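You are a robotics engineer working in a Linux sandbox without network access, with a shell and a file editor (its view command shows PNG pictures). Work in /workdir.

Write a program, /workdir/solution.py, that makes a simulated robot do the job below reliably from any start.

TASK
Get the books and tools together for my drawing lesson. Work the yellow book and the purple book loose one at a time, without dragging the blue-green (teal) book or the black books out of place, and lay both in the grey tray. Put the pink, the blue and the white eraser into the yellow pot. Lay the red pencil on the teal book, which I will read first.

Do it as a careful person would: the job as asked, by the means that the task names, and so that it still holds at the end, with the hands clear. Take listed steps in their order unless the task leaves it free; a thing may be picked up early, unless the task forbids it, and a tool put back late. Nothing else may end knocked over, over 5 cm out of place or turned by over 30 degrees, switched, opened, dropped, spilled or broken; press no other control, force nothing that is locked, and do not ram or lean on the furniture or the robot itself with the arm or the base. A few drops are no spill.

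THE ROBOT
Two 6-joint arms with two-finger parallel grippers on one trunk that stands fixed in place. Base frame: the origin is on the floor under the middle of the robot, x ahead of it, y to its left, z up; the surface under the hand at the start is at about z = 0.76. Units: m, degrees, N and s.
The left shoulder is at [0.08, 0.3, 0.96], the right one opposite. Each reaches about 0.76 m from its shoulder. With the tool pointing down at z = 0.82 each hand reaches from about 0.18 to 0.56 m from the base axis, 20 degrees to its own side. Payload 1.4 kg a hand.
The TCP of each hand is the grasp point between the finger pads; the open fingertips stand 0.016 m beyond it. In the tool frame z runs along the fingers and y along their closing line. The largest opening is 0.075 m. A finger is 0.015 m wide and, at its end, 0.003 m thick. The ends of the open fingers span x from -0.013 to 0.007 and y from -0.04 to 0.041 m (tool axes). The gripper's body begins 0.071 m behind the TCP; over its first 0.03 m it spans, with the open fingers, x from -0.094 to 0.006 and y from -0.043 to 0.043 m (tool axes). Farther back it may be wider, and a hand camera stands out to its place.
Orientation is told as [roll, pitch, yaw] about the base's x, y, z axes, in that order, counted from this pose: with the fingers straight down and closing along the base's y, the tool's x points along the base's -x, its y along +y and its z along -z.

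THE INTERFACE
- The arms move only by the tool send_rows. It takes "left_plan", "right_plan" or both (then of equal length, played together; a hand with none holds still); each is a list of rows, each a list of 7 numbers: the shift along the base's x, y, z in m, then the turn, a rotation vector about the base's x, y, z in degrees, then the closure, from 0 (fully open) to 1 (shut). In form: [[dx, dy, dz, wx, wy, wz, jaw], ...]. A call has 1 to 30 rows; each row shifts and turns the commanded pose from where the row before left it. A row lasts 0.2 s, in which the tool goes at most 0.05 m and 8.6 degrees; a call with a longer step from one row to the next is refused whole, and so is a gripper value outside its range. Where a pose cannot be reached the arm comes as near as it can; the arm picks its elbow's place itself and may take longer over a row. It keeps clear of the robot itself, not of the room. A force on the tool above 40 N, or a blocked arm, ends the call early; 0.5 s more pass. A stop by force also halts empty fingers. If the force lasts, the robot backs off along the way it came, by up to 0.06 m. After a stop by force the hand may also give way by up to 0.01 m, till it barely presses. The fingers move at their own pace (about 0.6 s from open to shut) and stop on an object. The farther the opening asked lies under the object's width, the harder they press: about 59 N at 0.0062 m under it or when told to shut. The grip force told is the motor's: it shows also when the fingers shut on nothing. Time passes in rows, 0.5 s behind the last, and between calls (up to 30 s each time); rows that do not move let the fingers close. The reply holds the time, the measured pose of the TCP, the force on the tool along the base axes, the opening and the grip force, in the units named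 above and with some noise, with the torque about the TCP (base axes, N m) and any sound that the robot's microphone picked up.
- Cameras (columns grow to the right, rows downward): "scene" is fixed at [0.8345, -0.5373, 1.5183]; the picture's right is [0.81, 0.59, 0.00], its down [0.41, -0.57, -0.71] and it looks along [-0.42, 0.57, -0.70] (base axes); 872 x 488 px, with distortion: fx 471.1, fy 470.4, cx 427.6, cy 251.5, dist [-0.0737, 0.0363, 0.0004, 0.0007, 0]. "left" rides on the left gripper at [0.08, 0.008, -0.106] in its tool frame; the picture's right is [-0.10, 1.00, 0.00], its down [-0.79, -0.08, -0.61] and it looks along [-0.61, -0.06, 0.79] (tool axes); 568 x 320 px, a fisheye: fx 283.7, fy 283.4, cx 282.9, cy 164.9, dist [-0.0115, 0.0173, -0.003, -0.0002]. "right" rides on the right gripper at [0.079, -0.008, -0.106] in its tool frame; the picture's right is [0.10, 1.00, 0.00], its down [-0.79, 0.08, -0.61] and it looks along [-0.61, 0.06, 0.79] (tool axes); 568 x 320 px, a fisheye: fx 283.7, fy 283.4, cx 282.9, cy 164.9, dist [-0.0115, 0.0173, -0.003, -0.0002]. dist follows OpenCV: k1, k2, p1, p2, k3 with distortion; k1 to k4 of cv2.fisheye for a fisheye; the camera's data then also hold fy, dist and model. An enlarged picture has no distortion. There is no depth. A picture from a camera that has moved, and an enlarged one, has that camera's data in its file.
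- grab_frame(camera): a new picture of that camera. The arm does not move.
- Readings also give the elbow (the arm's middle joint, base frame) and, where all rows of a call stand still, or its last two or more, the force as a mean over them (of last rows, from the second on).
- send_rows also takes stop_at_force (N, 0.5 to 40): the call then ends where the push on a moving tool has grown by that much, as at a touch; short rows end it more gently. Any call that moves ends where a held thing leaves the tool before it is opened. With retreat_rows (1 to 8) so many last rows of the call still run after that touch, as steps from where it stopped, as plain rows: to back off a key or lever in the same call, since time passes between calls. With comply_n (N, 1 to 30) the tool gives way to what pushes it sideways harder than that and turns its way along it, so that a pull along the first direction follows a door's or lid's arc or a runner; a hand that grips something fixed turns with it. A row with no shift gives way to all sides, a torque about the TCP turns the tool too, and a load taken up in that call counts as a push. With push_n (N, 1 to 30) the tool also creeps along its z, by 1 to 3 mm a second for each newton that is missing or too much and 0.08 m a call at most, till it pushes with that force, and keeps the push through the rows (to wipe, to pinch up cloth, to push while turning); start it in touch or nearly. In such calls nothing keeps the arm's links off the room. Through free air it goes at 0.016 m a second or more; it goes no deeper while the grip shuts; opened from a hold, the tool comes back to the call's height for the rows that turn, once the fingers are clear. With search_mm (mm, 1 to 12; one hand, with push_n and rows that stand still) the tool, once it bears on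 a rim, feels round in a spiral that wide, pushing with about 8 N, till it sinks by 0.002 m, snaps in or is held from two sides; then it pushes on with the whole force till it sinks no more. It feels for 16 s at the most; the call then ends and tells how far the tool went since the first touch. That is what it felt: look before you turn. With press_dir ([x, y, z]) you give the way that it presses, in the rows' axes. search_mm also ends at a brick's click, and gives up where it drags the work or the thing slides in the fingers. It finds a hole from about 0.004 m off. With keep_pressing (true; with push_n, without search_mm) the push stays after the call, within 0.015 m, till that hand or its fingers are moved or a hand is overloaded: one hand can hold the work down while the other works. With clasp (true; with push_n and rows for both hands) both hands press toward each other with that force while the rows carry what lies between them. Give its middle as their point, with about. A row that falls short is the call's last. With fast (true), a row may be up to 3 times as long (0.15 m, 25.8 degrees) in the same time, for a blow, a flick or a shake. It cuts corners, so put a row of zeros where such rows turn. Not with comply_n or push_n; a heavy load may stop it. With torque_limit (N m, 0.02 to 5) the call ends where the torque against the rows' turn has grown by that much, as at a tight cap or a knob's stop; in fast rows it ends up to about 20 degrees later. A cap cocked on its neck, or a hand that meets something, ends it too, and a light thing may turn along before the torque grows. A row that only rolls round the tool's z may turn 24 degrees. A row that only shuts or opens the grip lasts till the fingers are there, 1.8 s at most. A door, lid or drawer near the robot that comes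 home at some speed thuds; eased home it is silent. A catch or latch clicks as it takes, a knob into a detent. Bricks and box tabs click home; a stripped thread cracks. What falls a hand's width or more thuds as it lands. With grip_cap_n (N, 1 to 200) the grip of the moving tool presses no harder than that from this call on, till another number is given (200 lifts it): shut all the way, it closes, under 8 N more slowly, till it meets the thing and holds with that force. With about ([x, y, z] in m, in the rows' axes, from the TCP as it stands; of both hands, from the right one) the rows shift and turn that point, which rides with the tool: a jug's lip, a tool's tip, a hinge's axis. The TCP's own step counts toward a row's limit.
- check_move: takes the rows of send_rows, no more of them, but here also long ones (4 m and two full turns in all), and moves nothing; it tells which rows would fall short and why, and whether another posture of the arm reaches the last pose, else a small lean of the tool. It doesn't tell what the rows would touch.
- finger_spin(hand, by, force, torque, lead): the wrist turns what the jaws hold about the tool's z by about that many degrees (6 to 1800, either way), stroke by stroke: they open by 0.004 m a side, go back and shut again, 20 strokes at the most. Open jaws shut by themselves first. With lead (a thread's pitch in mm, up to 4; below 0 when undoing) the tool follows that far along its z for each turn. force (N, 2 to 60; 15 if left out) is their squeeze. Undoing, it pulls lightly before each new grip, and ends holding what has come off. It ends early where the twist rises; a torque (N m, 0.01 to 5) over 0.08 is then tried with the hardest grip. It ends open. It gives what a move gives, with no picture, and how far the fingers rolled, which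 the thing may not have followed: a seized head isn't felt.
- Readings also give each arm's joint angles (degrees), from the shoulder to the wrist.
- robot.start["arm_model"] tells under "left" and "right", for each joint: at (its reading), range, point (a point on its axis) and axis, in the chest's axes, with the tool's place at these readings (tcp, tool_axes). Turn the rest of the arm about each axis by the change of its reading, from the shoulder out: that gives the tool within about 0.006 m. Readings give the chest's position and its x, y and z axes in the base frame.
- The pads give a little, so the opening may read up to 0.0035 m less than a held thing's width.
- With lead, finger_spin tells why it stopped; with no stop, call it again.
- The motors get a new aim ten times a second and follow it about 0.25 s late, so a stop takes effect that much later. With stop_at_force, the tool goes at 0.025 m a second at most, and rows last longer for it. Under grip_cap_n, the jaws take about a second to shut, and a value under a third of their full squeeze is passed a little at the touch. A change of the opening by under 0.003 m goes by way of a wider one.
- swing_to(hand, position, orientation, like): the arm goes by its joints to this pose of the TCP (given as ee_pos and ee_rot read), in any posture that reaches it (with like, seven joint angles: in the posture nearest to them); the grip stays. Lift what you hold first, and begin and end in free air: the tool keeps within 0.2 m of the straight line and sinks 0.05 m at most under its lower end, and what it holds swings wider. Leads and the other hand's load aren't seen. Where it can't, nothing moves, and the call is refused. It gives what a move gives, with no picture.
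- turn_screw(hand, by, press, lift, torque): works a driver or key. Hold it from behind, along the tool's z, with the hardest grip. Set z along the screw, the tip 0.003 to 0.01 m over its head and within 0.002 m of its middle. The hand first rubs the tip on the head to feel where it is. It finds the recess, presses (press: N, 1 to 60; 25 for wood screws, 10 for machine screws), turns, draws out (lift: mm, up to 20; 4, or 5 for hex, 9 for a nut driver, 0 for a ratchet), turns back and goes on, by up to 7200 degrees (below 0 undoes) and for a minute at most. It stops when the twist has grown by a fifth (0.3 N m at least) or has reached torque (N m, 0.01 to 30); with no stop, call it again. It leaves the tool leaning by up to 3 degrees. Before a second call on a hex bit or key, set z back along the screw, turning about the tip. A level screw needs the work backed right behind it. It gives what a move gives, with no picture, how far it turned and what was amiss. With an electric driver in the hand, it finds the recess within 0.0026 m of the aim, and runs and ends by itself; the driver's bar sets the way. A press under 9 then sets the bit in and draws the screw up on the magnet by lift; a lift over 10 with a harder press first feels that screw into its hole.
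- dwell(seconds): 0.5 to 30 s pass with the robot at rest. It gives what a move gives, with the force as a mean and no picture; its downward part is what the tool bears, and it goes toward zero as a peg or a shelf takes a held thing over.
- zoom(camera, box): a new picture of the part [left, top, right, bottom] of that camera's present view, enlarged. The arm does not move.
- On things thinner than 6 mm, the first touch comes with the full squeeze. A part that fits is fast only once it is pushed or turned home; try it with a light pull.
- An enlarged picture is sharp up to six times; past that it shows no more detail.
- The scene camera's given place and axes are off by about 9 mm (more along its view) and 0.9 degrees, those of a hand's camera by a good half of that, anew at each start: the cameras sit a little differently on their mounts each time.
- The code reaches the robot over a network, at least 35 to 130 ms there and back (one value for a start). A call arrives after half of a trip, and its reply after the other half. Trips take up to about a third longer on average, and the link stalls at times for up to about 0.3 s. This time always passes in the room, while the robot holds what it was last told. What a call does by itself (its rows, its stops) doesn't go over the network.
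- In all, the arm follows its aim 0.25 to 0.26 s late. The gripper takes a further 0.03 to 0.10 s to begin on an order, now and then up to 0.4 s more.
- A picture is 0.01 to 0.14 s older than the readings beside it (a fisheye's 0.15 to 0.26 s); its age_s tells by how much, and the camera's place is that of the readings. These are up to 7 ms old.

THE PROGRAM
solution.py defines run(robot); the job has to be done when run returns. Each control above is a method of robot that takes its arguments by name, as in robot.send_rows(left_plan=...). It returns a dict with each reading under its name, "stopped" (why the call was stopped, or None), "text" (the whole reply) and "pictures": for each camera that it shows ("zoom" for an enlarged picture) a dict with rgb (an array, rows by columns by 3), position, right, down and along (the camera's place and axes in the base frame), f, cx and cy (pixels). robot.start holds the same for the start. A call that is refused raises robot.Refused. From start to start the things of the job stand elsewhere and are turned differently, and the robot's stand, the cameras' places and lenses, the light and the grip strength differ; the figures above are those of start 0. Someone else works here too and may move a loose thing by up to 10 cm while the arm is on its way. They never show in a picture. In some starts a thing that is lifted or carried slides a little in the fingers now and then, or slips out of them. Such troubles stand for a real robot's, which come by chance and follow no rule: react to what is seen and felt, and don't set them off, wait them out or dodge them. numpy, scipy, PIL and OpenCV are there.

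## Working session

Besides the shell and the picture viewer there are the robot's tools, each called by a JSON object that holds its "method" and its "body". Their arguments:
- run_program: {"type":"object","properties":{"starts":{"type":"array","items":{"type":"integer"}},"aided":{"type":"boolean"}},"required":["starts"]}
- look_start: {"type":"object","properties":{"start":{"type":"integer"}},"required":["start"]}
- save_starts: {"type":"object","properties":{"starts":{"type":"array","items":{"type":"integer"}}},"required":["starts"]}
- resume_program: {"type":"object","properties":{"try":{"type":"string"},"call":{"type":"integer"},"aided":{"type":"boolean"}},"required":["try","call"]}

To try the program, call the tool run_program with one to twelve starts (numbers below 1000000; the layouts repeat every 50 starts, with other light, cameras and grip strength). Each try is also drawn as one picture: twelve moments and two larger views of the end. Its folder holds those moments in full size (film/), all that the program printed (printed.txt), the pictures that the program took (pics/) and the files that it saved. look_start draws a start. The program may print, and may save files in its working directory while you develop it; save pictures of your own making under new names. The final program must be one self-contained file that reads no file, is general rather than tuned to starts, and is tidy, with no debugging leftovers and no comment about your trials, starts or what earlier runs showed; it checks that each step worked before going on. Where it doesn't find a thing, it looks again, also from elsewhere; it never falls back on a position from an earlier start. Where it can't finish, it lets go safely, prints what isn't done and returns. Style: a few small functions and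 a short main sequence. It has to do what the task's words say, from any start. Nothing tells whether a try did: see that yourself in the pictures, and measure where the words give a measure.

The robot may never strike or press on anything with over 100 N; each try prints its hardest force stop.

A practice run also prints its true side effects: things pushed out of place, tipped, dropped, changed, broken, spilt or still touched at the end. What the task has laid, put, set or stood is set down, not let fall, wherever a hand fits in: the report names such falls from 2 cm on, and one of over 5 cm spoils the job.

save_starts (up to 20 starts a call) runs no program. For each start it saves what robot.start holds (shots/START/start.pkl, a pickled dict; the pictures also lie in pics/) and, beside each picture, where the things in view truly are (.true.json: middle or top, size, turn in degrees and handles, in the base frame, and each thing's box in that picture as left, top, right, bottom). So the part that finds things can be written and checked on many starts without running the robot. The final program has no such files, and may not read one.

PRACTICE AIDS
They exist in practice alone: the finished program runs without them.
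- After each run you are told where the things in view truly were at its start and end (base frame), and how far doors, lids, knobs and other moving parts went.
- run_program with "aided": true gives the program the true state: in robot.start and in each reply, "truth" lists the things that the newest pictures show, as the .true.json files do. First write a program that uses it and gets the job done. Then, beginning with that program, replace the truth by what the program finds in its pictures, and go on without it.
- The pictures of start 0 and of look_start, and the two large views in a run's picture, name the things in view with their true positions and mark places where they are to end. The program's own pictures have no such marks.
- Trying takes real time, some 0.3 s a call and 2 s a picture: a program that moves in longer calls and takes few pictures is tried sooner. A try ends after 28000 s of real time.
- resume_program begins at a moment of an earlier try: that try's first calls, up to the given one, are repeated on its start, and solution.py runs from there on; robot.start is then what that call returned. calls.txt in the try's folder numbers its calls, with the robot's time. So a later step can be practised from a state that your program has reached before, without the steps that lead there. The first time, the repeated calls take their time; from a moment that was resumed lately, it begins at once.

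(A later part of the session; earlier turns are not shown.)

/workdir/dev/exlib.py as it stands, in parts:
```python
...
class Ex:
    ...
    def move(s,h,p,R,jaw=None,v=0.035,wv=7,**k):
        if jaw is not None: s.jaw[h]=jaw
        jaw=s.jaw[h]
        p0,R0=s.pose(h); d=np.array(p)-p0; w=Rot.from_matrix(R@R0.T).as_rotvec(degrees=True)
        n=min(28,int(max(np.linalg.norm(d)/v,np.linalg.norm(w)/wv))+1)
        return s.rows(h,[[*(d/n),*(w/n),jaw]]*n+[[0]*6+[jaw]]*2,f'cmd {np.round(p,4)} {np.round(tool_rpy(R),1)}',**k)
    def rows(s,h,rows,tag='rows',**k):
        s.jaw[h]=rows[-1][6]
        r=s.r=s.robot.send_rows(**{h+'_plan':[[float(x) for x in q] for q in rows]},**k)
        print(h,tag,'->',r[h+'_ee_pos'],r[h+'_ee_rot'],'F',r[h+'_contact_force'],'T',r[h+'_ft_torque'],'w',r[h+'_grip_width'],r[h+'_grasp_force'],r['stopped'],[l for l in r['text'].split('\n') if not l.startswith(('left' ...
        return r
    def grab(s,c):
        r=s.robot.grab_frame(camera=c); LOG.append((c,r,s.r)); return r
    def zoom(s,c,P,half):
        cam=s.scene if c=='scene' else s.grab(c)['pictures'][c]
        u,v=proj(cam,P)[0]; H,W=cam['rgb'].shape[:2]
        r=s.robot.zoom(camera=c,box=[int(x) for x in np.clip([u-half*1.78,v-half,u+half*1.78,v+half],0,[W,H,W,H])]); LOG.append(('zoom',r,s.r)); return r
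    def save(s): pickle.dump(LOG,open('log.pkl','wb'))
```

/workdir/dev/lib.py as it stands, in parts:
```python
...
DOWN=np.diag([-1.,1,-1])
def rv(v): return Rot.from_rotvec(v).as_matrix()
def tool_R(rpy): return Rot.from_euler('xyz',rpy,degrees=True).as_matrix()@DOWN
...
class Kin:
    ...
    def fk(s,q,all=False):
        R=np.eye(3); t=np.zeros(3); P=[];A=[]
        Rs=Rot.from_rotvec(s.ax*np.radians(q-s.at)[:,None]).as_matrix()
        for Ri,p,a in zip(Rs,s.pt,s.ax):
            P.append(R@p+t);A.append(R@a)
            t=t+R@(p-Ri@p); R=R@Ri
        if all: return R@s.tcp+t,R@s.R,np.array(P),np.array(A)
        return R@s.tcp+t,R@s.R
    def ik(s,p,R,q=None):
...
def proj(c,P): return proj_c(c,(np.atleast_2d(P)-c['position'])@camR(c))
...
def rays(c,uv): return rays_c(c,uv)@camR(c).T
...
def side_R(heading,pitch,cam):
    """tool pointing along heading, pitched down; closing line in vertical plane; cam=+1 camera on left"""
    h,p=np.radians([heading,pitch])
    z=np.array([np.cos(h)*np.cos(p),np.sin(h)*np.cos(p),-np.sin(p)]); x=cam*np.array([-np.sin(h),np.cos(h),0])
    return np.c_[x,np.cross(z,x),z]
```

{"method": "run_program", "body": {"starts": [2], "aided": true}}

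```text
start 2: the program ran to its end; ended at 30 s after 27 calls; force stops 0; side effects: none; picture: runs/005_start2/film.png
truly, at the start (base frame, m): book middle [0.62, 0.172, 0.913], turned 5.0 degrees; drawing tray middle [0.724, -0.122, 0.792], turned -86.0 degrees; book middle [0.64, 0.172, 0.879], turned 5.0 degrees; big eraser middle [0.454, -0.039, 0.766], turned 112.0 degrees; pencil pot middle [0.419, -0.189, 0.81], turned -161.0 degrees; eraser middle [0.47, -0.274, 0.766], turned -170.0 degrees; small eraser middle [0.403, -0.395, 0.765], turned 84.0 degrees; two B pencil middle [0.37, 0.039, 0.764], turned -55.0 degrees; book middle [0.66, 0.18, 0.845], turned 5.0 degrees; book middle [0.68, 0.176, 0.811], turned 5.0 degrees; book middle [0.68, 0.18, 0.777], turned 5.0 degrees; hard pencil middle [0.7, -0.4, 0.764], turned -8.0 degrees; soft pencil middle [0.695, -0.435, 0.764], turned 3.0 degrees
truly, at the end (base frame, m): book middle [0.62, 0.172, 0.913], turned 5.0 degrees; drawing tray middle [0.724, -0.122, 0.792], turned -86.0 degrees; book middle [0.64, 0.172, 0.879], turned 5.0 degrees; big eraser middle [0.454, -0.039, 0.766], turned 112.0 degrees; pencil pot middle [0.419, -0.189, 0.81], turned -161.0 degrees; eraser middle [0.47, -0.274, 0.766], turned -170.0 degrees; small eraser middle [0.403, -0.395, 0.765], turned 84.0 degrees; two B pencil middle [0.37, 0.039, 0.764], turned -55.0 degrees; book middle [0.66, 0.18, 0.845], turned 5.0 degrees; book middle [0.68, 0.176, 0.811], turned 5.0 degrees; book middle [0.68, 0.18, 0.777], turned 5.0 degrees; hard pencil middle [0.7, -0.4, 0.764], turned -8.0 degrees; soft pencil middle [0.695, -0.435, 0.764], turned 3.0 degrees
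truly, parts that move: eraser drawer slides from 0 (shut) to 320 (open) mm: 0 at the start, 0 to 0 on the way, 0 at the end; instrument drawer slides from 0 (shut) to 320 (open) mm: 0 at the start, 0 to 0 on the way, 0 at the end; shavings drawer slides from 0 (shut) to 50 (open) mm: 0 at the start, 0 to 0 on the way, 0 at the end; sharpener crank turns from 0 (shut) to 360 (open) degrees: 0 at the start, 0 to 0 on the way, 0 at the end
right cmd [ 0.36 -0.3   1.  ] [0. 0. 0.] -> [0.357, -0.2996, 0.9942] [-0.3, 0.9, 0.5] F [0.8, 0.7, -1.4] T [-0.04, -0.05, 0.06] w 0.075 0.0 None []
left cmd [0.33 0.3  1.  ] [0. 0. 0.] -> [0.3295, 0.2994, 0.9966] [-0.3, 0.6, -0.1] F [-0.8, 0.6, -1.8] T [-0.02, -0.05, -0.01] w 0.075 0.0 None []
right cmd [ 0.52 -0.45  0.98] [  0.  -17.5 -38.6] -> [0.5239, -0.4479, 0.9886] [1.0, -18.9, -38.5] F [-7.0, 3.1, -2.9] T [0.01, -0.1, 0.04] w 0.075 0.2 None []
right cmd [ 0.52 -0.45  0.98] [  0.  -17.5 -38.6] -> [0.5201, -0.4503, 0.9745] [-0.4, -16.7, -38.7] F [3.8, -1.5, 1.8] T [0.07, -0.01, 0.05] w 0.0192 0.1 None []
right cmd [ 0.52 -0.45  0.98] [-17.5   0.   51.4] -> [0.5194, -0.4531, 0.9766] [-17.1, -0.3, 50.5] F [6.8, -2.0, 2.1] T [0.07, 0.03, -0.02] w 0.0192 0.2 None []
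right cmd [ 0.4  -0.28  1.  ] [0. 0. 0.] -> [0.3998, -0.2814, 1.0026] [-0.9, 0.3, 0.6] F [-0.5, -0.5, -0.7] T [-0.05, -0.05, 0.01] w 0.075 0.0 None []
right cmd [ 0.46 -0.2   1.  ] [ 0. -8. 10.] -> [0.4616, -0.1995, 1.0057] [0.2, -8.8, 10.0] F [-6.8, -1.9, -4.1] T [-0.02, -0.07, 0.05] w 0.075 0.2 None []
right cmd [ 0.56 -0.2   1.05] [ -0. -28.  10.] -> [0.5314, -0.1951, 1.0332] [0.4, -22.9, 9.8] F [1.0, 0.7, 0.1] T [0.08, -0.14, -0.05] w 0.075 0.0 None []
right cmd [ 0.36 -0.3   1.  ] [0. 0. 0.] -> [0.3551, -0.3031, 0.9983] [-0.3, 1.6, 0.0] F [4.2, 0.0, 0.8] T [-0.04, 0.0, -0.04] w 0.075 0.0 None []
left cmd [0.42 0.17 1.08] [  0. -22.   0.] -> [0.4174, 0.1705, 1.0843] [-0.2, -22.4, 0.1] F [-4.2, 2.0, -4.6] T [-0.03, 0.02, -0.03] w 0.075 0.1 None []
{'position': array([0.3047, 0.1786, 1.1526]), 'right': array([0.0889, 0.9956, 0.0316]), 'down': array([ 0.4957, -0.0717,  0.8656]), 'along': array([ 0.864 , -0.0613, -0.4998]), 'f': 258.0, 'cx': 267.6, 'cy': 347.0, 'age_s': 0.206, 'rgb': (568, 568, 3)}
left cmd [0.38 0.05 0.99] [0. 0. 0.] -> [0.3971, 0.0999, 1.0289] [0.0, -10.5, 0.0] F [-3.0, 2.3, 0.5] T [0.01, 0.04, -0.07] w 0.075 0.0 None []
left cmd [0.45 0.17 1.  ] [ 50.   0. -85.] -> [0.4498, 0.1693, 0.9937] [49.9, 0.9, -83.9] F [3.3, -2.8, 1.0] T [0.03, 0.03, 0.04] w 0.075 0.0 None []
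left cmd [0.47  0.165 0.92 ] [ 75.   0. -85.] -> [0.4718, 0.1654, 0.9272] [75.8, -1.0, -85.5] F [-0.1, 0.9, 1.6] T [-0.02, 0.03, -0.04] w 0.075 0.0 None []
```

```bash
cd /workdir; cat > dev/v1.py <<'E'
import sys; sys.path.insert(0,'dev')
from lib import *; import pickle
L=pickle.load(open('runs/005_start2/log.pkl','rb'))
print([(i,l[0],l[1]['pictures'][l[0]]['rgb'].shape) for i,l in enumerate(L)])
g=lambda i:(255*(i[...,::-1]/255.)**0.5).astype('uint8')
ims=[]
for i,ax in((2,1),(3,1),(4,0)):
    c=L[i][1]['pictures']['zoom']; r=L[i][2]; p=np.array(r['right_ee_pos']);R=tool_R(r['right_ee_rot'])
    a,b=np.meshgrid(np.arange(-0.14,0.12,0.0005),np.arange(-0.22,0.06,0.0005))
    uv=proj(c,p+a.reshape(-1,1)*R[:,ax]+b.reshape(-1,1)*R[:,2]).reshape(*a.shape,2).astype('f4')
    im=cv2.remap(g(c['rgb']),uv[...,0],uv[...,1],1)
    im[::40]=im[::40]//2+np.array([0,100,0],'uint8'); im[:,::40]=im[:,::40]//2+np.array([0,100,0],'uint8'); cv2.circle(im,(280,440),3,(0,0,255))
    ims.append(im)
cv2.imwrite('view/m1.png',np.hstack(ims))
ims=[g(l[1]['pictures'][l[0]]['rgb']) for l in L if l[0]!='zoom']
cv2.imwrite('view/m2.png',np.vstack([np.hstack(ims[i:i+3]) for i in (0,3,6)]))
E
python3 dev/v1.py
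```

```text
[(0, 'right', (320, 568, 3)), (1, 'left', (320, 568, 3)), (2, 'zoom', (487, 872, 3)), (3, 'zoom', (487, 872, 3)), (4, 'zoom', (487, 872, 3)), (5, 'right', (320, 568, 3)), (6, 'right', (320, 568, 3)), (7, 'right', (320, 568, 3)), (8, 'left', (320, 568, 3)), (9, 'zoom', (568, 568, 3)), (10, 'left', (320, 568, 3)), (11, 'left', (320, 568, 3)), (12, 'left', (320, 568, 3)), (13, 'zoom', (487, 872, 3))]
```

View /workdir/view/m1.png

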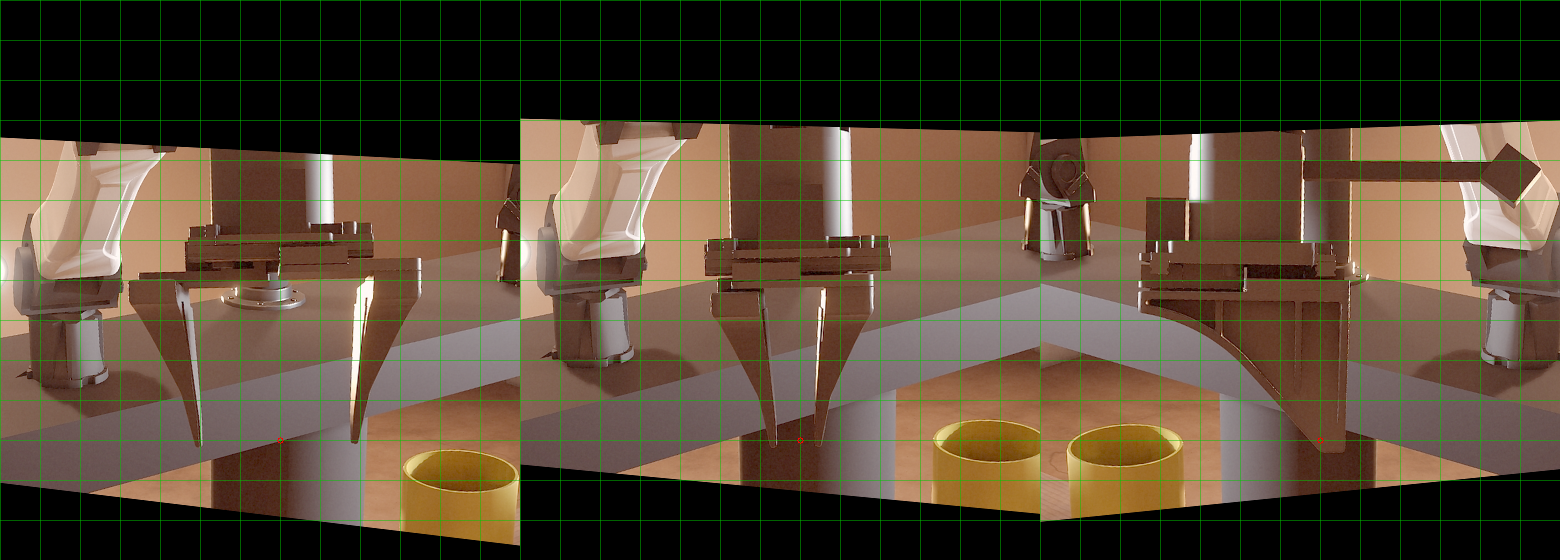

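View /workdir/view/m2.png

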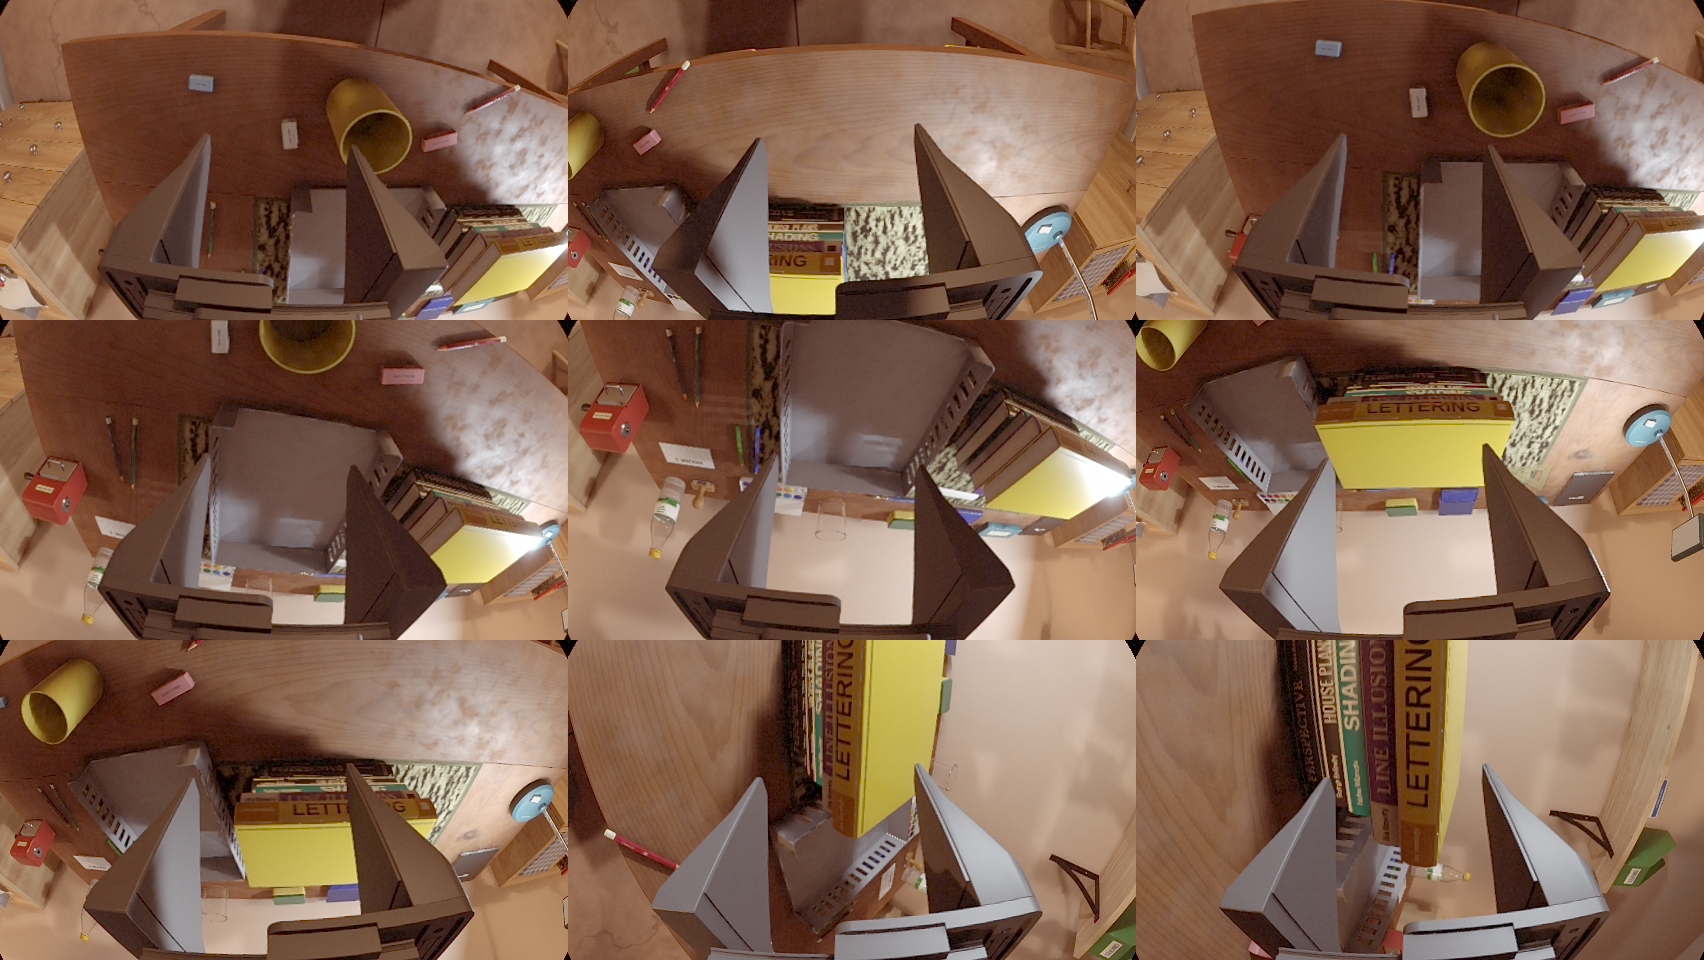

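```bash
cd /workdir
cat > dev/reach2.py <<'E'
import sys; sys.path.insert(0,'dev')
from lib import *; import pickle
d=pickle.load(open('shots/0/start.pkl','rb'))
K={h:Kin(d['arm_model'][h]) for h in('left','right')}
def mg(h,p,R):
    q,e=K[h].ik(np.array(p),R)
    if e>1e-3: return '  -  '
    m=np.minimum(q-K[h].rng[:,0],K[h].rng[:,1]-q); m[2]=min(m[2],q[2]-15); return '%2d(%d)'%(m.min(),m.argmin()+1)
k=K['right']
for j3 in (2,10,15,20,30,40,50):
    q=k.at.copy(); q[2]=j3; P=k.fk(q,True)[2]; print(j3,np.linalg.norm(P[3]-P[1]))
print('spine heads 5 15 25 35 | end heads 95 85 75 65')
for bx in(.52,.57,.62):
  for by in (.17,.27):
   for cam in(1,-1):
    print(bx,by,'%2d'%cam,[mg('right',[bx-0.06,by-.007,.88],side_R(h,8,cam)) for h in(5,15,25,35)],[mg('right',[bx+0.03,by-.14,.88],side_R(h,8,cam)) for h in(95,85,75,65)])
print('tray pitch 30(z.93) 45 55 65')
for x,y in((.5,-.08),(.52,-.15),(.62,-.05),(.64,-.12),(.64,-.01),(.69,-.01)):
  for cam in(1,-1):
    print(x,y,'%2d'%cam,[[mg('right',[x,y,z],side_R(h,p,cam)) for p,z in((30,.95),(45,.87),(55,.86),(65,.84))] for h in(0,-20)])
E
python3 dev/reach2.py
```

```text
2 0.5135319125566593
10 0.5159662083279009
15 0.5162120438351375
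20 0.5154757497081361
30 0.5110642574474663
40 0.5027653594409837
50 0.490642321696894
spine heads 5 15 25 35 | end heads 95 85 75 65
0.52 0.17  1 ['17(6)', '21(6)', '23(6)', '26(6)'] ['12(5)', '21(5)', '31(5)', '36(6)']
0.52 0.17 -1 ['29(5)', '36(6)', '33(6)', '31(6)'] ['  -  ', '12(6)', '18(6)', '21(6)']
0.52 0.27  1 ['14(6)', '19(6)', '22(6)', '24(6)'] ['  -  ', '30(5)', '36(6)', '33(6)']
0.52 0.27 -1 ['  -  ', '-1(3)', '34(3)', '32(6)'] ['  -  ', '17(6)', '21(6)', '23(6)']
0.57 0.17  1 ['18(6)', '22(6)', '24(6)', '26(6)'] ['  -  ', '20(5)', '30(5)', '36(6)']
0.57 0.17 -1 ['33(5)', '35(6)', '32(6)', '30(6)'] ['  -  ', '11(6)', '17(6)', '21(6)']
0.57 0.27  1 ['16(6)', '20(6)', '23(6)', '25(6)'] ['  -  ', '  -  ', '18(3)', '34(6)']
0.57 0.27 -1 ['  -  ', '  -  ', '13(3)', '31(6)'] ['  -  ', '16(6)', '20(6)', '23(6)']
0.62 0.17  1 ['20(6)', '23(6)', '25(6)', '27(6)'] ['  -  ', '  -  ', '  -  ', '33(3)']
0.62 0.17 -1 ['24(3)', '34(6)', '32(6)', '30(6)'] ['  -  ', ' 9(6)', '16(6)', '20(6)']
0.62 0.27  1 ['  -  ', '21(6)', '24(6)', '26(6)'] ['  -  ', '  -  ', '  -  ', '  -  ']
0.62 0.27 -1 ['  -  ', '  -  ', '  -  ', '-1(3)'] ['  -  ', '15(6)', '19(6)', '22(6)']
tray pitch 30(z.93) 45 55 65
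0.5 -0.08  1 [['11(6)', ' 6(6)', ' 5(6)', ' 4(6)'], ['  -  ', '  -  ', '  -  ', '  -  ']]
0.5 -0.08 -1 [['52(6)', '58(6)', '60(6)', '55(4)'], ['36(5)', '49(5)', '50(4)', '42(4)']]
0.52 -0.15  1 [['18(6)', '15(6)', '14(6)', '14(6)'], [' 0(6)', '  -  ', '  -  ', '  -  ']]
0.52 -0.15 -1 [['45(6)', '49(6)', '51(6)', '52(6)'], ['42(5)', '53(5)', '59(4)', '49(4)']]
0.62 -0.05  1 [['14(6)', ' 9(6)', ' 8(6)', ' 7(6)'], ['  -  ', '  -  ', '  -  ', '  -  ']]
0.62 -0.05 -1 [['47(6)', '46(3)', '25(3)', '  -  '], ['25(3)', '  -  ', '  -  ', '  -  ']]
0.64 -0.12  1 [['19(6)', '16(6)', '15(6)', '14(6)'], [' 2(6)', '  -  ', '  -  ', '  -  ']]
0.64 -0.12 -1 [['42(6)', '46(6)', '39(3)', '-1(3)'], ['45(3)', '29(3)', '  -  ', '  -  ']]
0.64 -0.01  1 [['12(6)', ' 7(6)', ' 5(6)', '  -  '], ['  -  ', '  -  ', '  -  ', '  -  ']]
0.64 -0.01 -1 [['39(3)', '15(3)', '  -  ', '  -  '], ['  -  ', '  -  ', '  -  ', '  -  ']]
0.69 -0.01  1 [['13(6)', ' 9(6)', '  -  ', '  -  '], ['  -  ', '  -  ', '  -  ', '  -  ']]
0.69 -0.01 -1 [['  -  ', '  -  ', '  -  ', '  -  '], ['  -  ', '  -  ', '  -  ', '  -  ']]
```

```bash
cd /workdir; python3 - <<'E'
import sys; sys.path.insert(0,'dev')
from lib import *; import pickle
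L=pickle.load(open('runs/005_start2/log.pkl','rb'))
for i,h,uv in((0,'right',[(207,133),(353,146)]),(1,'left',[(192,138),(350,124)])):
    c=L[i][1]['pictures'][h]; r=L[i][2]; p=np.array(r[h+'_ee_pos']);R=tool_R(r[h+'_ee_rot'])
    o=(c['position']-p)@R; v=rays(c,uv)@R
    print(h,o,[o+a*(y-o[1])/a[1] for a,y in zip(v,(-.039,.039))])
    print(proj(c,p+np.array([[.006,-.039,.016],[.006,.039,.016]])@R.T))
print(list(L[0][1])); print(L[0][1]['truth'][:2] if isinstance(L[0][1]['truth'],list) else L[0][1]['truth'].keys()); print([t['name'] for t in L[0][2]['truth']])
E
cat > dev/ex3.py <<'E'
def Rz(a): return rv([0,0,np.radians(a)])
def Ry(a): return rv([0,np.radians(a),0])
UP=np.array([0,0,1.])
def run(robot):
    e=Ex(robot); h='right'
    def truth():
        T=e.grab('scene')['truth']
        print('   truth',[(t['centre'],t['yaw'],t['tilt']) for t in T if t['name']=='drawing tray' or t['name']=='book' and t['size'][2]>0.23]); return T
    jw=lambda w:float(np.clip(1-w/0.075,0,1))
    try:
        e.move('right',[0.36,-0.3,1.0],DOWN); e.move('left',[0.3,0.3,0.99],DOWN); e.move('left',[0.22,0.55,0.99],tool_R([0,0,50]))
        e.move('right',[0.42,-0.1,1.03],side_R(25,25,1))
        for k,z in enumerate((0.913,0.879)):
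            T=truth(); b=[t for t in T if t['name']=='book' and abs(t['centre'][2]-z)<0.01][0]; tray=[t for t in T if t['name']=='drawing tray'][0]
            n=b['yaw']; E=np.array(b['centre'])-0.08*Rz(n)[:,0]; al=20; G=side_R(al,0,1)
            def pose(E,n,ph,d):
                F=Rz(n)@Ry(ph); R=F@G; return E+d*F[:,0]-0.016*R[:,2],R
            e.move(h,*pose(E+0.03*UP,n,8,-0.06),jw(0.065))
            e.move(h,*pose(E,n,8,-0.03)); e.grab(h)
            e.move(h,*pose(E,n,8,0.016),v=0.012);e.move(h,*pose(E,n,8,0.016),v=0.012); e.grab(h); e.zoom('scene',E,50)
            e.rows(h,[[0]*6+[1]]); e.zoom('scene',E,50)
            E2=E-0.03*Rz(n)[:,0]
            e.move(h,*pose(E+0.015*UP,n,8,0.016),v=0.01)
            e.move(h,*pose(E2+0.015*UP,n,8,0.016),v=0.01); e.zoom('scene',E,50)
            e.move(h,*pose(E2,n,8,0.016),v=0.01)
            e.rows(h,[[0]*6+[jw(0.065)]]); truth()
            d=0.035
            e.move(h,*pose(E2,n,8,d),v=0.01);e.move(h,*pose(E2,n,8,d),v=0.01); e.rows(h,[[0]*6+[1]]); e.zoom('scene',E,50)
            e.move(h,*pose(E2+0.08*UP,n,8,d),v=0.015); e.zoom('scene',E+0.05*UP,60); e.grab(h); truth()
            n=tray['yaw']; floor=0.764+0.034*k
            S=np.array([*tray['centre'][:2],floor])-0.055*Rz(n)[:,0]
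            def lay(be,ph,d,w):
                F=Rz(n)@Ry(ph); R=F@G
                return S+UP*0.16*np.sin(np.radians(be))+d*F[:,0]+w/2*F[:,2]-0.016*R[:,2],R
            p,R=lay(35,35,d,0.034)
            e.move(h,[p[0],p[1],0.98],Rz(n)@Ry(10)@G,v=0.025); truth()
            e.move(h,p+0.03*UP,R,v=0.015,wv=4); e.zoom('scene',S+0.05*UP,80);truth()
            e.move(h,p,R,v=0.01); e.zoom('scene',S+0.05*UP,80);truth()
            for be,ph in((30,42),(24,48),(17,52)):
                g=np.radians(ph-be); w=min(0.075,(0.034+d*np.sin(g))/np.cos(g))
                e.move(h,*lay(be,ph,d,w),jw(w),v=0.006,wv=2); e.zoom('scene',S+0.05*UP,80);truth()
            for be,d in((10,0.015),(7,0.0),(7,-0.015)):
                e.move(h,*lay(be,55,d,.075),0,v=0.006,wv=2); e.zoom('scene',S+0.05*UP,80);truth()
            e.move(h,*lay(15,55,-0.05,.075),0,v=0.015); truth()
            p,R=e.pose(h); e.move(h,[p[0]-0.03,p[1],0.98],side_R(20,30,1)); truth()
    finally: e.save()
E
cat dev/lib.py dev/exlib.py dev/ex3.py > solution.py
```

```text
right [ 0.07886951 -0.00878267 -0.10646467] [array([ 0.00595339, -0.039     ,  0.00906725]), array([-0.00422883,  0.039     ,  0.02455938])]
[[210.0332963  125.81879167]
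 [360.75126437 139.00653041]]
left [ 0.07773623  0.00840806 -0.10663729] [array([ 0.01668932, -0.039     , -0.00233071]), array([-0.00490844,  0.039     ,  0.03503331])]
[[206.60359062 136.36142213]
 [357.89107097 123.8608701 ]]
['stopped', 'text', 'taken', 'truth', 'pictures']
[{'name': 'book', 'centre': [0.62, 0.172, 0.913], 'size': [0.034, 0.16, 0.236], 'yaw': 5.0, 'tilt': 90, 'foot_top_z': [0.896, 0.93]}, {'name': 'drawing tray', 'centre': [0.724, -0.122, 0.792], 'size': [0.255, 0.345, 0.065], 'yaw': -86.0, 'tilt': 0, 'foot_top_z': [0.76, 0.825]}]
['book', 'drawing tray', 'book', 'big eraser', 'pencil pot', 'eraser', 'small eraser', 'two B pencil', 'book', 'book', 'hard pencil', 'soft pencil', 'book']
```

{"method": "run_program", "body": {"starts": [5], "aided": true}}

```text
start 5: the program ran to its end; ended at 101 s after 112 calls; force stops 0; side effects: none; picture: runs/006_start5/film.png
truly, at the start (base frame, m): book middle [0.57, 0.222, 0.913], turned 5.0 degrees; drawing tray middle [0.62, -0.1, 0.792], turned 0.0 degrees; book middle [0.59, 0.222, 0.879], turned 5.0 degrees; big eraser middle [0.401, 0.081, 0.766], turned -119.0 degrees; pencil pot middle [0.42, -0.198, 0.81], turned -105.0 degrees; eraser middle [0.4, -0.285, 0.766], turned 59.0 degrees; small eraser middle [0.31, -0.244, 0.765], turned -22.0 degrees; two B pencil middle [0.32, -0.045, 0.764], turned 72.0 degrees; book middle [0.61, 0.23, 0.845], turned 5.0 degrees; book middle [0.63, 0.226, 0.811], turned 5.0 degrees; book middle [0.63, 0.23, 0.777], turned 5.0 degrees; hard pencil middle [0.65, -0.35, 0.764], turned -8.0 degrees; soft pencil middle [0.645, -0.385, 0.764], turned 3.0 degrees; shavings drawer middle [0.716, -0.515, 0.781], slid to 0.0 (shut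 0.0, open 0.05); sharpener crank middle [0.72, -0.584, 0.819], turned to 0.0 degrees (shut 0.0, open 360.0)
truly, at the end (base frame, m): book middle [0.658, -0.107, 0.781], turned -174.0 degrees; drawing tray middle [0.62, -0.1, 0.792], turned 0.0 degrees; book middle [0.66, -0.1, 0.815], turned -172.0 degrees; big eraser middle [0.401, 0.081, 0.766], turned -119.0 degrees; pencil pot middle [0.42, -0.198, 0.81], turned -105.0 degrees; eraser middle [0.4, -0.285, 0.766], turned 59.0 degrees; small eraser middle [0.31, -0.244, 0.765], turned -22.0 degrees; two B pencil middle [0.32, -0.045, 0.764], turned 72.0 degrees; book middle [0.611, 0.23, 0.845], turned 24.0 degrees; hard pencil middle [0.65, -0.35, 0.764], turned -8.0 degrees; soft pencil middle [0.645, -0.385, 0.764], turned 3.0 degrees; book middle [0.63, 0.226, 0.811], turned 23.0 degrees; book middle [0.63, 0.23, 0.777], turned 23.0 degrees; colour pencil middle [0.85, -0.25, 0.764], turned -2.0 degrees; colour pencil middle [0.84, -0.285, 0.764], turned 1.0 degrees
truly, parts that move: shavings drawer slides from 0 (shut) to 50 (open) mm: 0 at the start, 0 to 0 on the way, 0 at the end; sharpener crank turns from 0 (shut) to 360 (open) degrees: 0 at the start, 0 to 0 on the way, 0 at the end
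0.658, -0.107, 0.781], -156.0, 90), ([0.62, -0.1, 0.792], 0.0, 0), ([0.648, -0.102, 0.858], -180.0, 90)]
right cmd [ 0.594  -0.1055  0.8803] [ 49.8  13.2 -74.9] -> [0.5921, -0.1056, 0.8797] [50.5, 11.6, -74.0] F [-7.0, -1.5, -0.6] T [0.0, -0.29, 0.01] w 0.0426 4.8 None ['stops so far: 2']
   truth [([0.658, -0.107, 0.781], -177.0, 90), ([0.62, -0.1, 0.792], 0.0, 0), ([0.648, -0.101, 0.848], -179.0, 90)]
right cmd [ 0.598  -0.1055  0.8659] [ 43.8  14.7 -76.3] -> [0.5958, -0.1033, 0.8638] [43.6, 14.2, -76.2] F [-6.9, -0.8, -0.1] T [-0.11, -0.3, -0.03] w 0.0534 4.5 None ['stops so far: 2']
   truth [([0.658, -0.107, 0.781], -179.0, 90), ([0.62, -0.1, 0.792], 0.0, 0), ([0.651, -0.099, 0.839], 180.0, 90)]
right cmd [ 0.6033 -0.1055  0.8494] [ 39.7  15.6 -77.4] -> [0.5982, -0.1046, 0.8476] [38.2, 16.4, -78.0] F [-7.1, -1.1, 0.7] T [-0.1, 0.09, -0.01] w 0.0666 1.1 None ['stops so far: 2']
   truth [([0.658, -0.107, 0.781], -176.0, 90), ([0.62, -0.1, 0.792], 0.0, 0), ([0.66, -0.1, 0.815], -175.0, 90)]
right cmd [ 0.5957 -0.1055  0.8473] [ 36.7  16.3 -78.2] -> [0.6019, -0.1048, 0.8521] [38.3, 16.7, -78.0] F [-4.9, -0.3, -0.7] T [-0.06, 0.02, -0.04] w 0.0746 0.3 None ['stops so far: 2']
   truth [([0.658, -0.107, 0.781], -177.0, 90), ([0.62, -0.1, 0.792], 0.0, 0), ([0.66, -0.1, 0.815], -176.0, 90)]
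right cmd [ 0.5871 -0.1055  0.8513] [ 36.7  16.3 -78.2] -> [0.5984, -0.1052, 0.8555] [38.6, 16.6, -77.9] F [4.6, 1.1, -1.5] T [0.04, -0.03, 0.05] w 0.0746 0.1 None ['stops so far: 2']
   truth [([0.658, -0.107, 0.781], -174.0, 90), ([0.62, -0.1, 0.792], 0.0, 0), ([0.66, -0.1, 0.815], -172.0, 90)]
right cmd [ 0.5785 -0.1055  0.8636] [ 36.7  16.3 -78.2] -> [0.5806, -0.1077, 0.8648] [37.3, 16.2, -78.3] F [4.7, 0.2, -1.2] T [0.06, -0.03, 0.08] w 0.0746 0.0 None ['stops so far: 2']
   truth [([0.658, -0.107, 0.781], -174.0, 90), ([0.62, -0.1, 0.792], 0.0, 0), ([0.66, -0.1, 0.815], -172.0, 90)]
right cmd [ 0.5584 -0.1055  0.9142] [ 36.7  16.3 -78.2] -> [0.5584, -0.1064, 0.9143] [36.5, 16.0, -78.3] F [3.3, -0.2, -0.5] T [-0.02, -0.05, 0.04] w 0.0746 0.1 None ['stops so far: 2']
   truth [([0.658, -0.107, 0.781], -174.0, 90), ([0.62, -0.1, 0.792], 0.0, 0), ([0.66, -0.1, 0.815], -172.0, 90)]
right cmd [ 0.5284 -0.1064  0.98  ] [ 60.   0. -70.] -> [0.5289, -0.1051, 0.9805] [59.6, 0.8, -70.1] F [4.2, 0.7, -0.3] T [0.04, 0.08, -0.04] w 0.0746 0.1 None ['stops so far: 2']
   truth [([0.658, -0.107, 0.781], -174.0, 90), ([0.62, -0.1, 0.792], 0.0, 0), ([0.66, -0.1, 0.815], -172.0, 90)]
```

```bash
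cd /workdir; sed -e 's/right cmd//; s/(\[0.62, -0.1, 0.792\], 0.0, 0),//' runs/006_start5/printed.txt | cut -c1-260 | head -52 | python3 -c "
import sys,re
for l in sys.stdin: print(re.sub(r' +',' ',l.rstrip()).replace('None []',''))"; cat > dev/zm.py <<'E'
import sys,pickle,cv2,numpy as np
L=pickle.load(open(sys.argv[1]+'/log.pkl','rb')); a,b=int(sys.argv[2]),int(sys.argv[3])
ims=[cv2.resize((255*(l[1]['pictures']['zoom']['rgb'][...,::-1]/255.)**0.6).astype('uint8'),(436,244),interpolation=cv2.INTER_AREA) for l in L if l[0]=='zoom'][a:b]
while len(ims)%4: ims.append(ims[0]*0)
cv2.imwrite('view/m1.png',np.vstack([np.hstack(ims[i:i+4]) for i in range(0,len(ims),4)]))
E
python3 dev/zm.py runs/006_start5 0 16
```

```text
 [ 0.36 -0.3 1. ] [0. 0. 0.] -> [0.3592, -0.3012, 0.9952] [-0.3, 0.7, 0.1] F [0.2, -0.4, -2.1] T [0.02, -0.04, 0.05] w 0.0749 0.1 
left cmd [0.3 0.3 0.99] [0. 0. 0.] -> [0.3022, 0.2997, 0.9895] [-0.4, -0.1, 0.0] F [3.0, 0.5, 1.7] T [-0.03, -0.04, 0.01] w 0.0749 0.0 
left cmd [0.22 0.55 0.99] [ 0. 0. 50.] -> [0.2159, 0.5496, 0.9912] [0.6, -0.1, 49.9] F [-2.5, -2.6, -1.7] T [0.06, -0.02, -0.03] w 0.0749 0.1 
 [ 0.42 -0.1 1.03] [ 65. 0. -65.] -> [0.4221, -0.099, 1.0354] [64.9, -0.4, -65.5] F [3.6, 0.0, 0.4] T [-0.07, 0.06, 0.04] w 0.0749 0.1 
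 truth [([0.57, 0.222, 0.913], 5.0, 90), ([0.59, 0.222, 0.879], 5.0, 90)]
 [0.4168 0.2031 0.9534] [ 82.5 2.7 -65.2] -> [0.4155, 0.2019, 0.9547] [82.4, 3.1, -65.2] F [-1.0, -4.1, 1.0] T [-0.03, 0.04, 0.04] w 0.065 0.0 
 [0.4464 0.2057 0.9193] [ 82.5 2.7 -65.2] -> [0.4454, 0.207, 0.9193] [82.7, 2.7, -65.4] F [-2.9, -4.2, 2.0] T [-0.04, 0.04, -0.05] w 0.065 0.1 
 [0.4917 0.2097 0.9129] [ 82.5 2.7 -65.2] -> [0.4916, 0.2106, 0.9185] [83.2, 3.2, -65.0] F [-3.3, -4.6, 1.8] T [0.09, -0.03, -0.01] w 0.065 0.1 
 [0.4917 0.2097 0.9129] [ 82.5 2.7 -65.2] -> [0.492, 0.2099, 0.9137] [82.7, 2.8, -65.0] F [-2.1, -2.5, 2.0] T [0.07, 0.03, 0.03] w 0.065 0.1 
right rows -> [0.4934, 0.2112, 0.9215] [84.0, 3.3, -65.2] F [-0.5, -0.2, 1.1] T [0.21, -0.53, -0.05] w 0.0358 55.3 
 [0.4917 0.2097 0.9279] [ 82.5 2.7 -65.2] -> [0.4932, 0.2113, 0.9238] [83.3, 3.4, -65.3] F [3.0, 4.0, -3.3] T [0.36, -0.68, -0.02] w 0.0358 54.5 
 [0.4618 0.207 0.9279] [ 82.5 2.7 -65.2] -> [0.4689, 0.2021, 0.9266] [82.4, 3.3, -66.0] F [4.8, 3.8, -3.1] T [0.5, -0.58, 0.09] w 0.0358 53.9 
 [0.4618 0.207 0.9129] [ 82.5 2.7 -65.2] -> [0.4669, 0.2028, 0.9255] [82.6, 3.2, -66.0] F [2.6, -0.1, 1.3] T [0.35, -0.52, 0.07] w 0.0358 54.1 
right rows -> [0.4585, 0.2081, 0.9179] [81.1, 1.8, -64.9] F [1.8, 0.3, 1.1] T [0.13, -0.01, -0.09] w 0.0646 0.1 
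 truth [([0.547, 0.209, 0.913], 7.0, 90), ([0.59, 0.222, 0.879], 7.0, 90)]
 [0.4806 0.2087 0.9102] [ 82.5 2.7 -65.2] -> [0.4717, 0.2125, 0.9079] [82.3, 2.2, -64.2] F [-3.1, -2.8, 2.4] T [0.04, 0.02, -0.04] w 0.0646 0.4 
 [0.4806 0.2087 0.9102] [ 82.5 2.7 -65.2] -> [0.4791, 0.2095, 0.9078] [82.5, 2.5, -64.6] F [-4.0, -3.6, 2.8] T [0.03, -0.07, -0.13] w 0.0646 0.2 
right rows -> [0.4818, 0.2107, 0.9223] [85.0, 3.6, -64.9] F [-3.5, -2.6, 1.0] T [0.2, -0.69, -0.11] w 0.0355 55.7 
 [0.4806 0.2087 0.9902] [ 82.5 2.7 -65.2] -> [0.4822, 0.2036, 0.9494] [78.3, 2.6, -65.8] F [1.0, 2.1, -5.9] T [0.78, -0.39, -0.02] w 0.0346 54.8 
 truth [([0.547, 0.203, 0.93], -166.0, 88), ([0.59, 0.222, 0.879], -42.0, 90)]
 [ 0.5911 -0.1055 0.98 ] [ 80.6 3.4 -70.3] -> [0.5527, -0.1219, 0.872] [56.3, 3.5, -73.4] F [0.1, 0.0, -1.1] T [0.35, 0.0, -0.11] w 0.0339 55.3 stopped in row 16 (right hand): the arm was blocked; the commanded pose is now the measured one ['stops so far:
 truth [([0.607, -0.127, 0.833], -172.0, 85), ([0.59, 0.222, 0.879], 9.0, 90)]
 [ 0.5911 -0.1055 0.8882] [ 56.7 11.3 -73.4] -> [0.5832, -0.1093, 0.8705] [54.5, 9.2, -74.3] F [-5.9, -2.3, -2.9] T [-0.01, -0.06, -0.09] w 0.0339 54.8 None ['stops so far: 1']
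 truth [([0.634, -0.111, 0.826], -178.0, 90), ([0.59, 0.222, 0.879], 9.0, 90)]
 [ 0.5911 -0.1055 0.8582] [ 56.7 11.3 -73.4] -> [0.5963, -0.1063, 0.8639] [57.8, 9.5, -73.4] F [-6.4, -1.4, 0.0] T [-0.44, -0.03, -0.21] w 0.0339 55.6 None ['stops so far: 1']
 truth [([0.649, -0.106, 0.823], -178.0, 90), ([0.59, 0.222, 0.879], 9.0, 90)]
 [ 0.594 -0.1055 0.8463] [ 49.8 13.2 -74.9] -> [0.5918, -0.1033, 0.8496] [51.0, 14.2, -74.8] F [-5.5, -1.0, -1.9] T [-0.1, -0.15, -0.07] w 0.0422 1.8 None ['stops so far: 1']
 truth [([0.645, -0.105, 0.816], -179.0, 90), ([0.59, 0.222, 0.879], 9.0, 90)]
 [ 0.598 -0.1055 0.8319] [ 43.8 14.7 -76.3] -> [0.5948, -0.1005, 0.8344] [43.4, 15.5, -75.9] F [-6.8, 0.4, -2.1] T [-0.04, -0.21, -0.07] w 0.0534 1.8 None ['stops so far: 1']
 truth [([0.646, -0.103, 0.808], 180.0, 90), ([0.59, 0.222, 0.879], 9.0, 90)]
 [ 0.6033 -0.1055 0.8154] [ 39.7 15.6 -77.4] -> [0.6, -0.1042, 0.8129] [39.3, 15.9, -77.4] F [-7.2, -0.2, -1.7] T [-0.04, -0.2, -0.05] w 0.0659 2.8 None ['stops so far: 1']
 truth [([0.652, -0.105, 0.795], -179.0, 90), ([0.59, 0.222, 0.879], 9.0, 90)]
 [ 0.5957 -0.1055 0.8133] [ 36.7 16.3 -78.2] -> [0.5997, -0.1048, 0.8162] [37.7, 16.7, -77.7] F [-2.5, 0.3, -2.0] T [-0.1, 0.06, 0.0] w 0.0749 0.1 None ['stops so far: 1']
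 truth [([0.657, -0.107, 0.781], 180.0, 90), ([0.59, 0.222, 0.879], 9.0, 90)]
 [ 0.5871 -0.1055 0.8173] [ 36.7 16.3 -78.2] -> [0.5984, -0.1046, 0.8309] [39.4, 17.0, -77.5] F [4.8, 1.3, -2.2] T [0.0, 0.05, 0.04] w 0.0749 0.3 None ['stops so far: 1']
 truth [([0.658, -0.107, 0.781], 178.0, 90), ([0.59, 0.222, 0.879], 9.0, 90)]
 [ 0.5785 -0.1055 0.8296] [ 36.7 16.3 -78.2] -> [0.586, -0.1073, 0.8384] [38.7, 16.4, -78.5] F [5.0, 0.2, -1.5] T [0.02, -0.02, 0.02] w 0.0749 0.0 None ['stops so far: 1']
 truth [([0.658, -0.107, 0.781], 177.0, 90), ([0.59, 0.222, 0.879], 9.0, 90)]
 [ 0.5584 -0.1055 0.8802] [ 36.7 16.3 -78.2] -> [0.5597, -0.1055, 0.8813] [37.3, 16.2, -78.3] F [3.2, 0.0, -2.4] T [-0.02, -0.04, 0.0] w 0.0749 0.0 None ['stops so far: 1']
 truth [([0.658, -0.107, 0.781], 177.0, 90), ([0.59, 0.222, 0.879], 9.0, 90)]
 [ 0.5297 -0.1055 0.98 ] [ 60. 0. -70.] -> [0.5286, -0.105, 0.9801] [59.0, 0.3, -70.2] F [3.7, -0.5, 1.3] T [0.04, 0.1, 0.04] w 0.0749 0.0 None ['stops so far: 1']
 truth [([0.658, -0.107, 0.781], 177.0, 90), ([0.59, 0.222, 0.879], 9.0, 90)]
 truth [([0.658, -0.107, 0.781], 177.0, 90), ([0.59, 0.222, 0.879], 9.0, 90)]
 [0.4385 0.1925 0.9194] [ 82.5 2.7 -61.2] -> [0.4369, 0.1915, 0.9233] [82.6, 2.4, -61.0] F [-2.5, -4.6, 1.5] T [-0.08, 0.05, 0.07] w 0.065 0.1 None ['stops so far: 1']
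 [0.4678 0.1971 0.8853] [ 82.5 2.7 -61.2] -> [0.4661, 0.1987, 0.8859] [82.7, 2.6, -61.4] F [-4.0, -2.0, 2.4] T [-0.04, 0.09, -0.04] w 0.065 0.1 None ['stops so far: 1']
 [0.5128 0.2042 0.8789] [ 82.5 2.7 -61.2] -> [0.5129, 0.2044, 0.8844] [83.8, 3.3, -61.3] F [-3.7, -4.1, 2.3] T [0.05, -0.04, -0.04] w 0.065 0.1 None ['stops so far: 1']
 [0.5128 0.2042 0.8789] [ 82.5 2.7 -61.2] -> [0.5129, 0.2048, 0.8774] [82.2, 2.5, -60.8] F [-4.1, -4.2, 1.6] T [0.08, 0.0, -0.06] w 0.065 0.0 None ['stops so far: 1']
right rows -> [0.5144, 0.2065, 0.8878] [84.0, 3.4, -60.8] F [-0.9, -1.1, 0.8] T [0.28, -0.49, -0.11] w 0.0358 54.7 None ['stops so far: 1']
 [0.5128 0.2042 0.8939] [ 82.5 2.7 -61.2] -> [0.5148, 0.2054, 0.89] [83.4, 3.3, -60.9] F [3.6, 4.4, -3.8] T [0.44, -0.61, -0.02] w 0.0358 54.9 None ['stops so far: 1']
 [0.4832 0.1995 0.8939] [ 82.5 2.7 -61.2] -> [0.4895, 0.1957, 0.8937] [82.2, 3.6, -62.2] F [5.3, 4.0, -4.1] T [0.68, -0.56, 0.02] w 0.0358 54.6 None ['stops so far: 1']
 [0.4832 0.1995 0.8789] [ 82.5 2.7 -61.2] -> [0.4868, 0.1961, 0.892] [82.5, 3.4, -62.2] F [2.9, -0.2, 1.0] T [0.59, -0.42, -0.08] w 0.0358 54.6 None ['stops so far: 1']
right rows -> [0.4811, 0.199, 0.8804] [81.1, 1.2, -61.2] F [-0.8, -1.6, 2.9] T [0.2, -0.05, -0.05] w 0.065 0.1 None ['stops so far: 1']
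```

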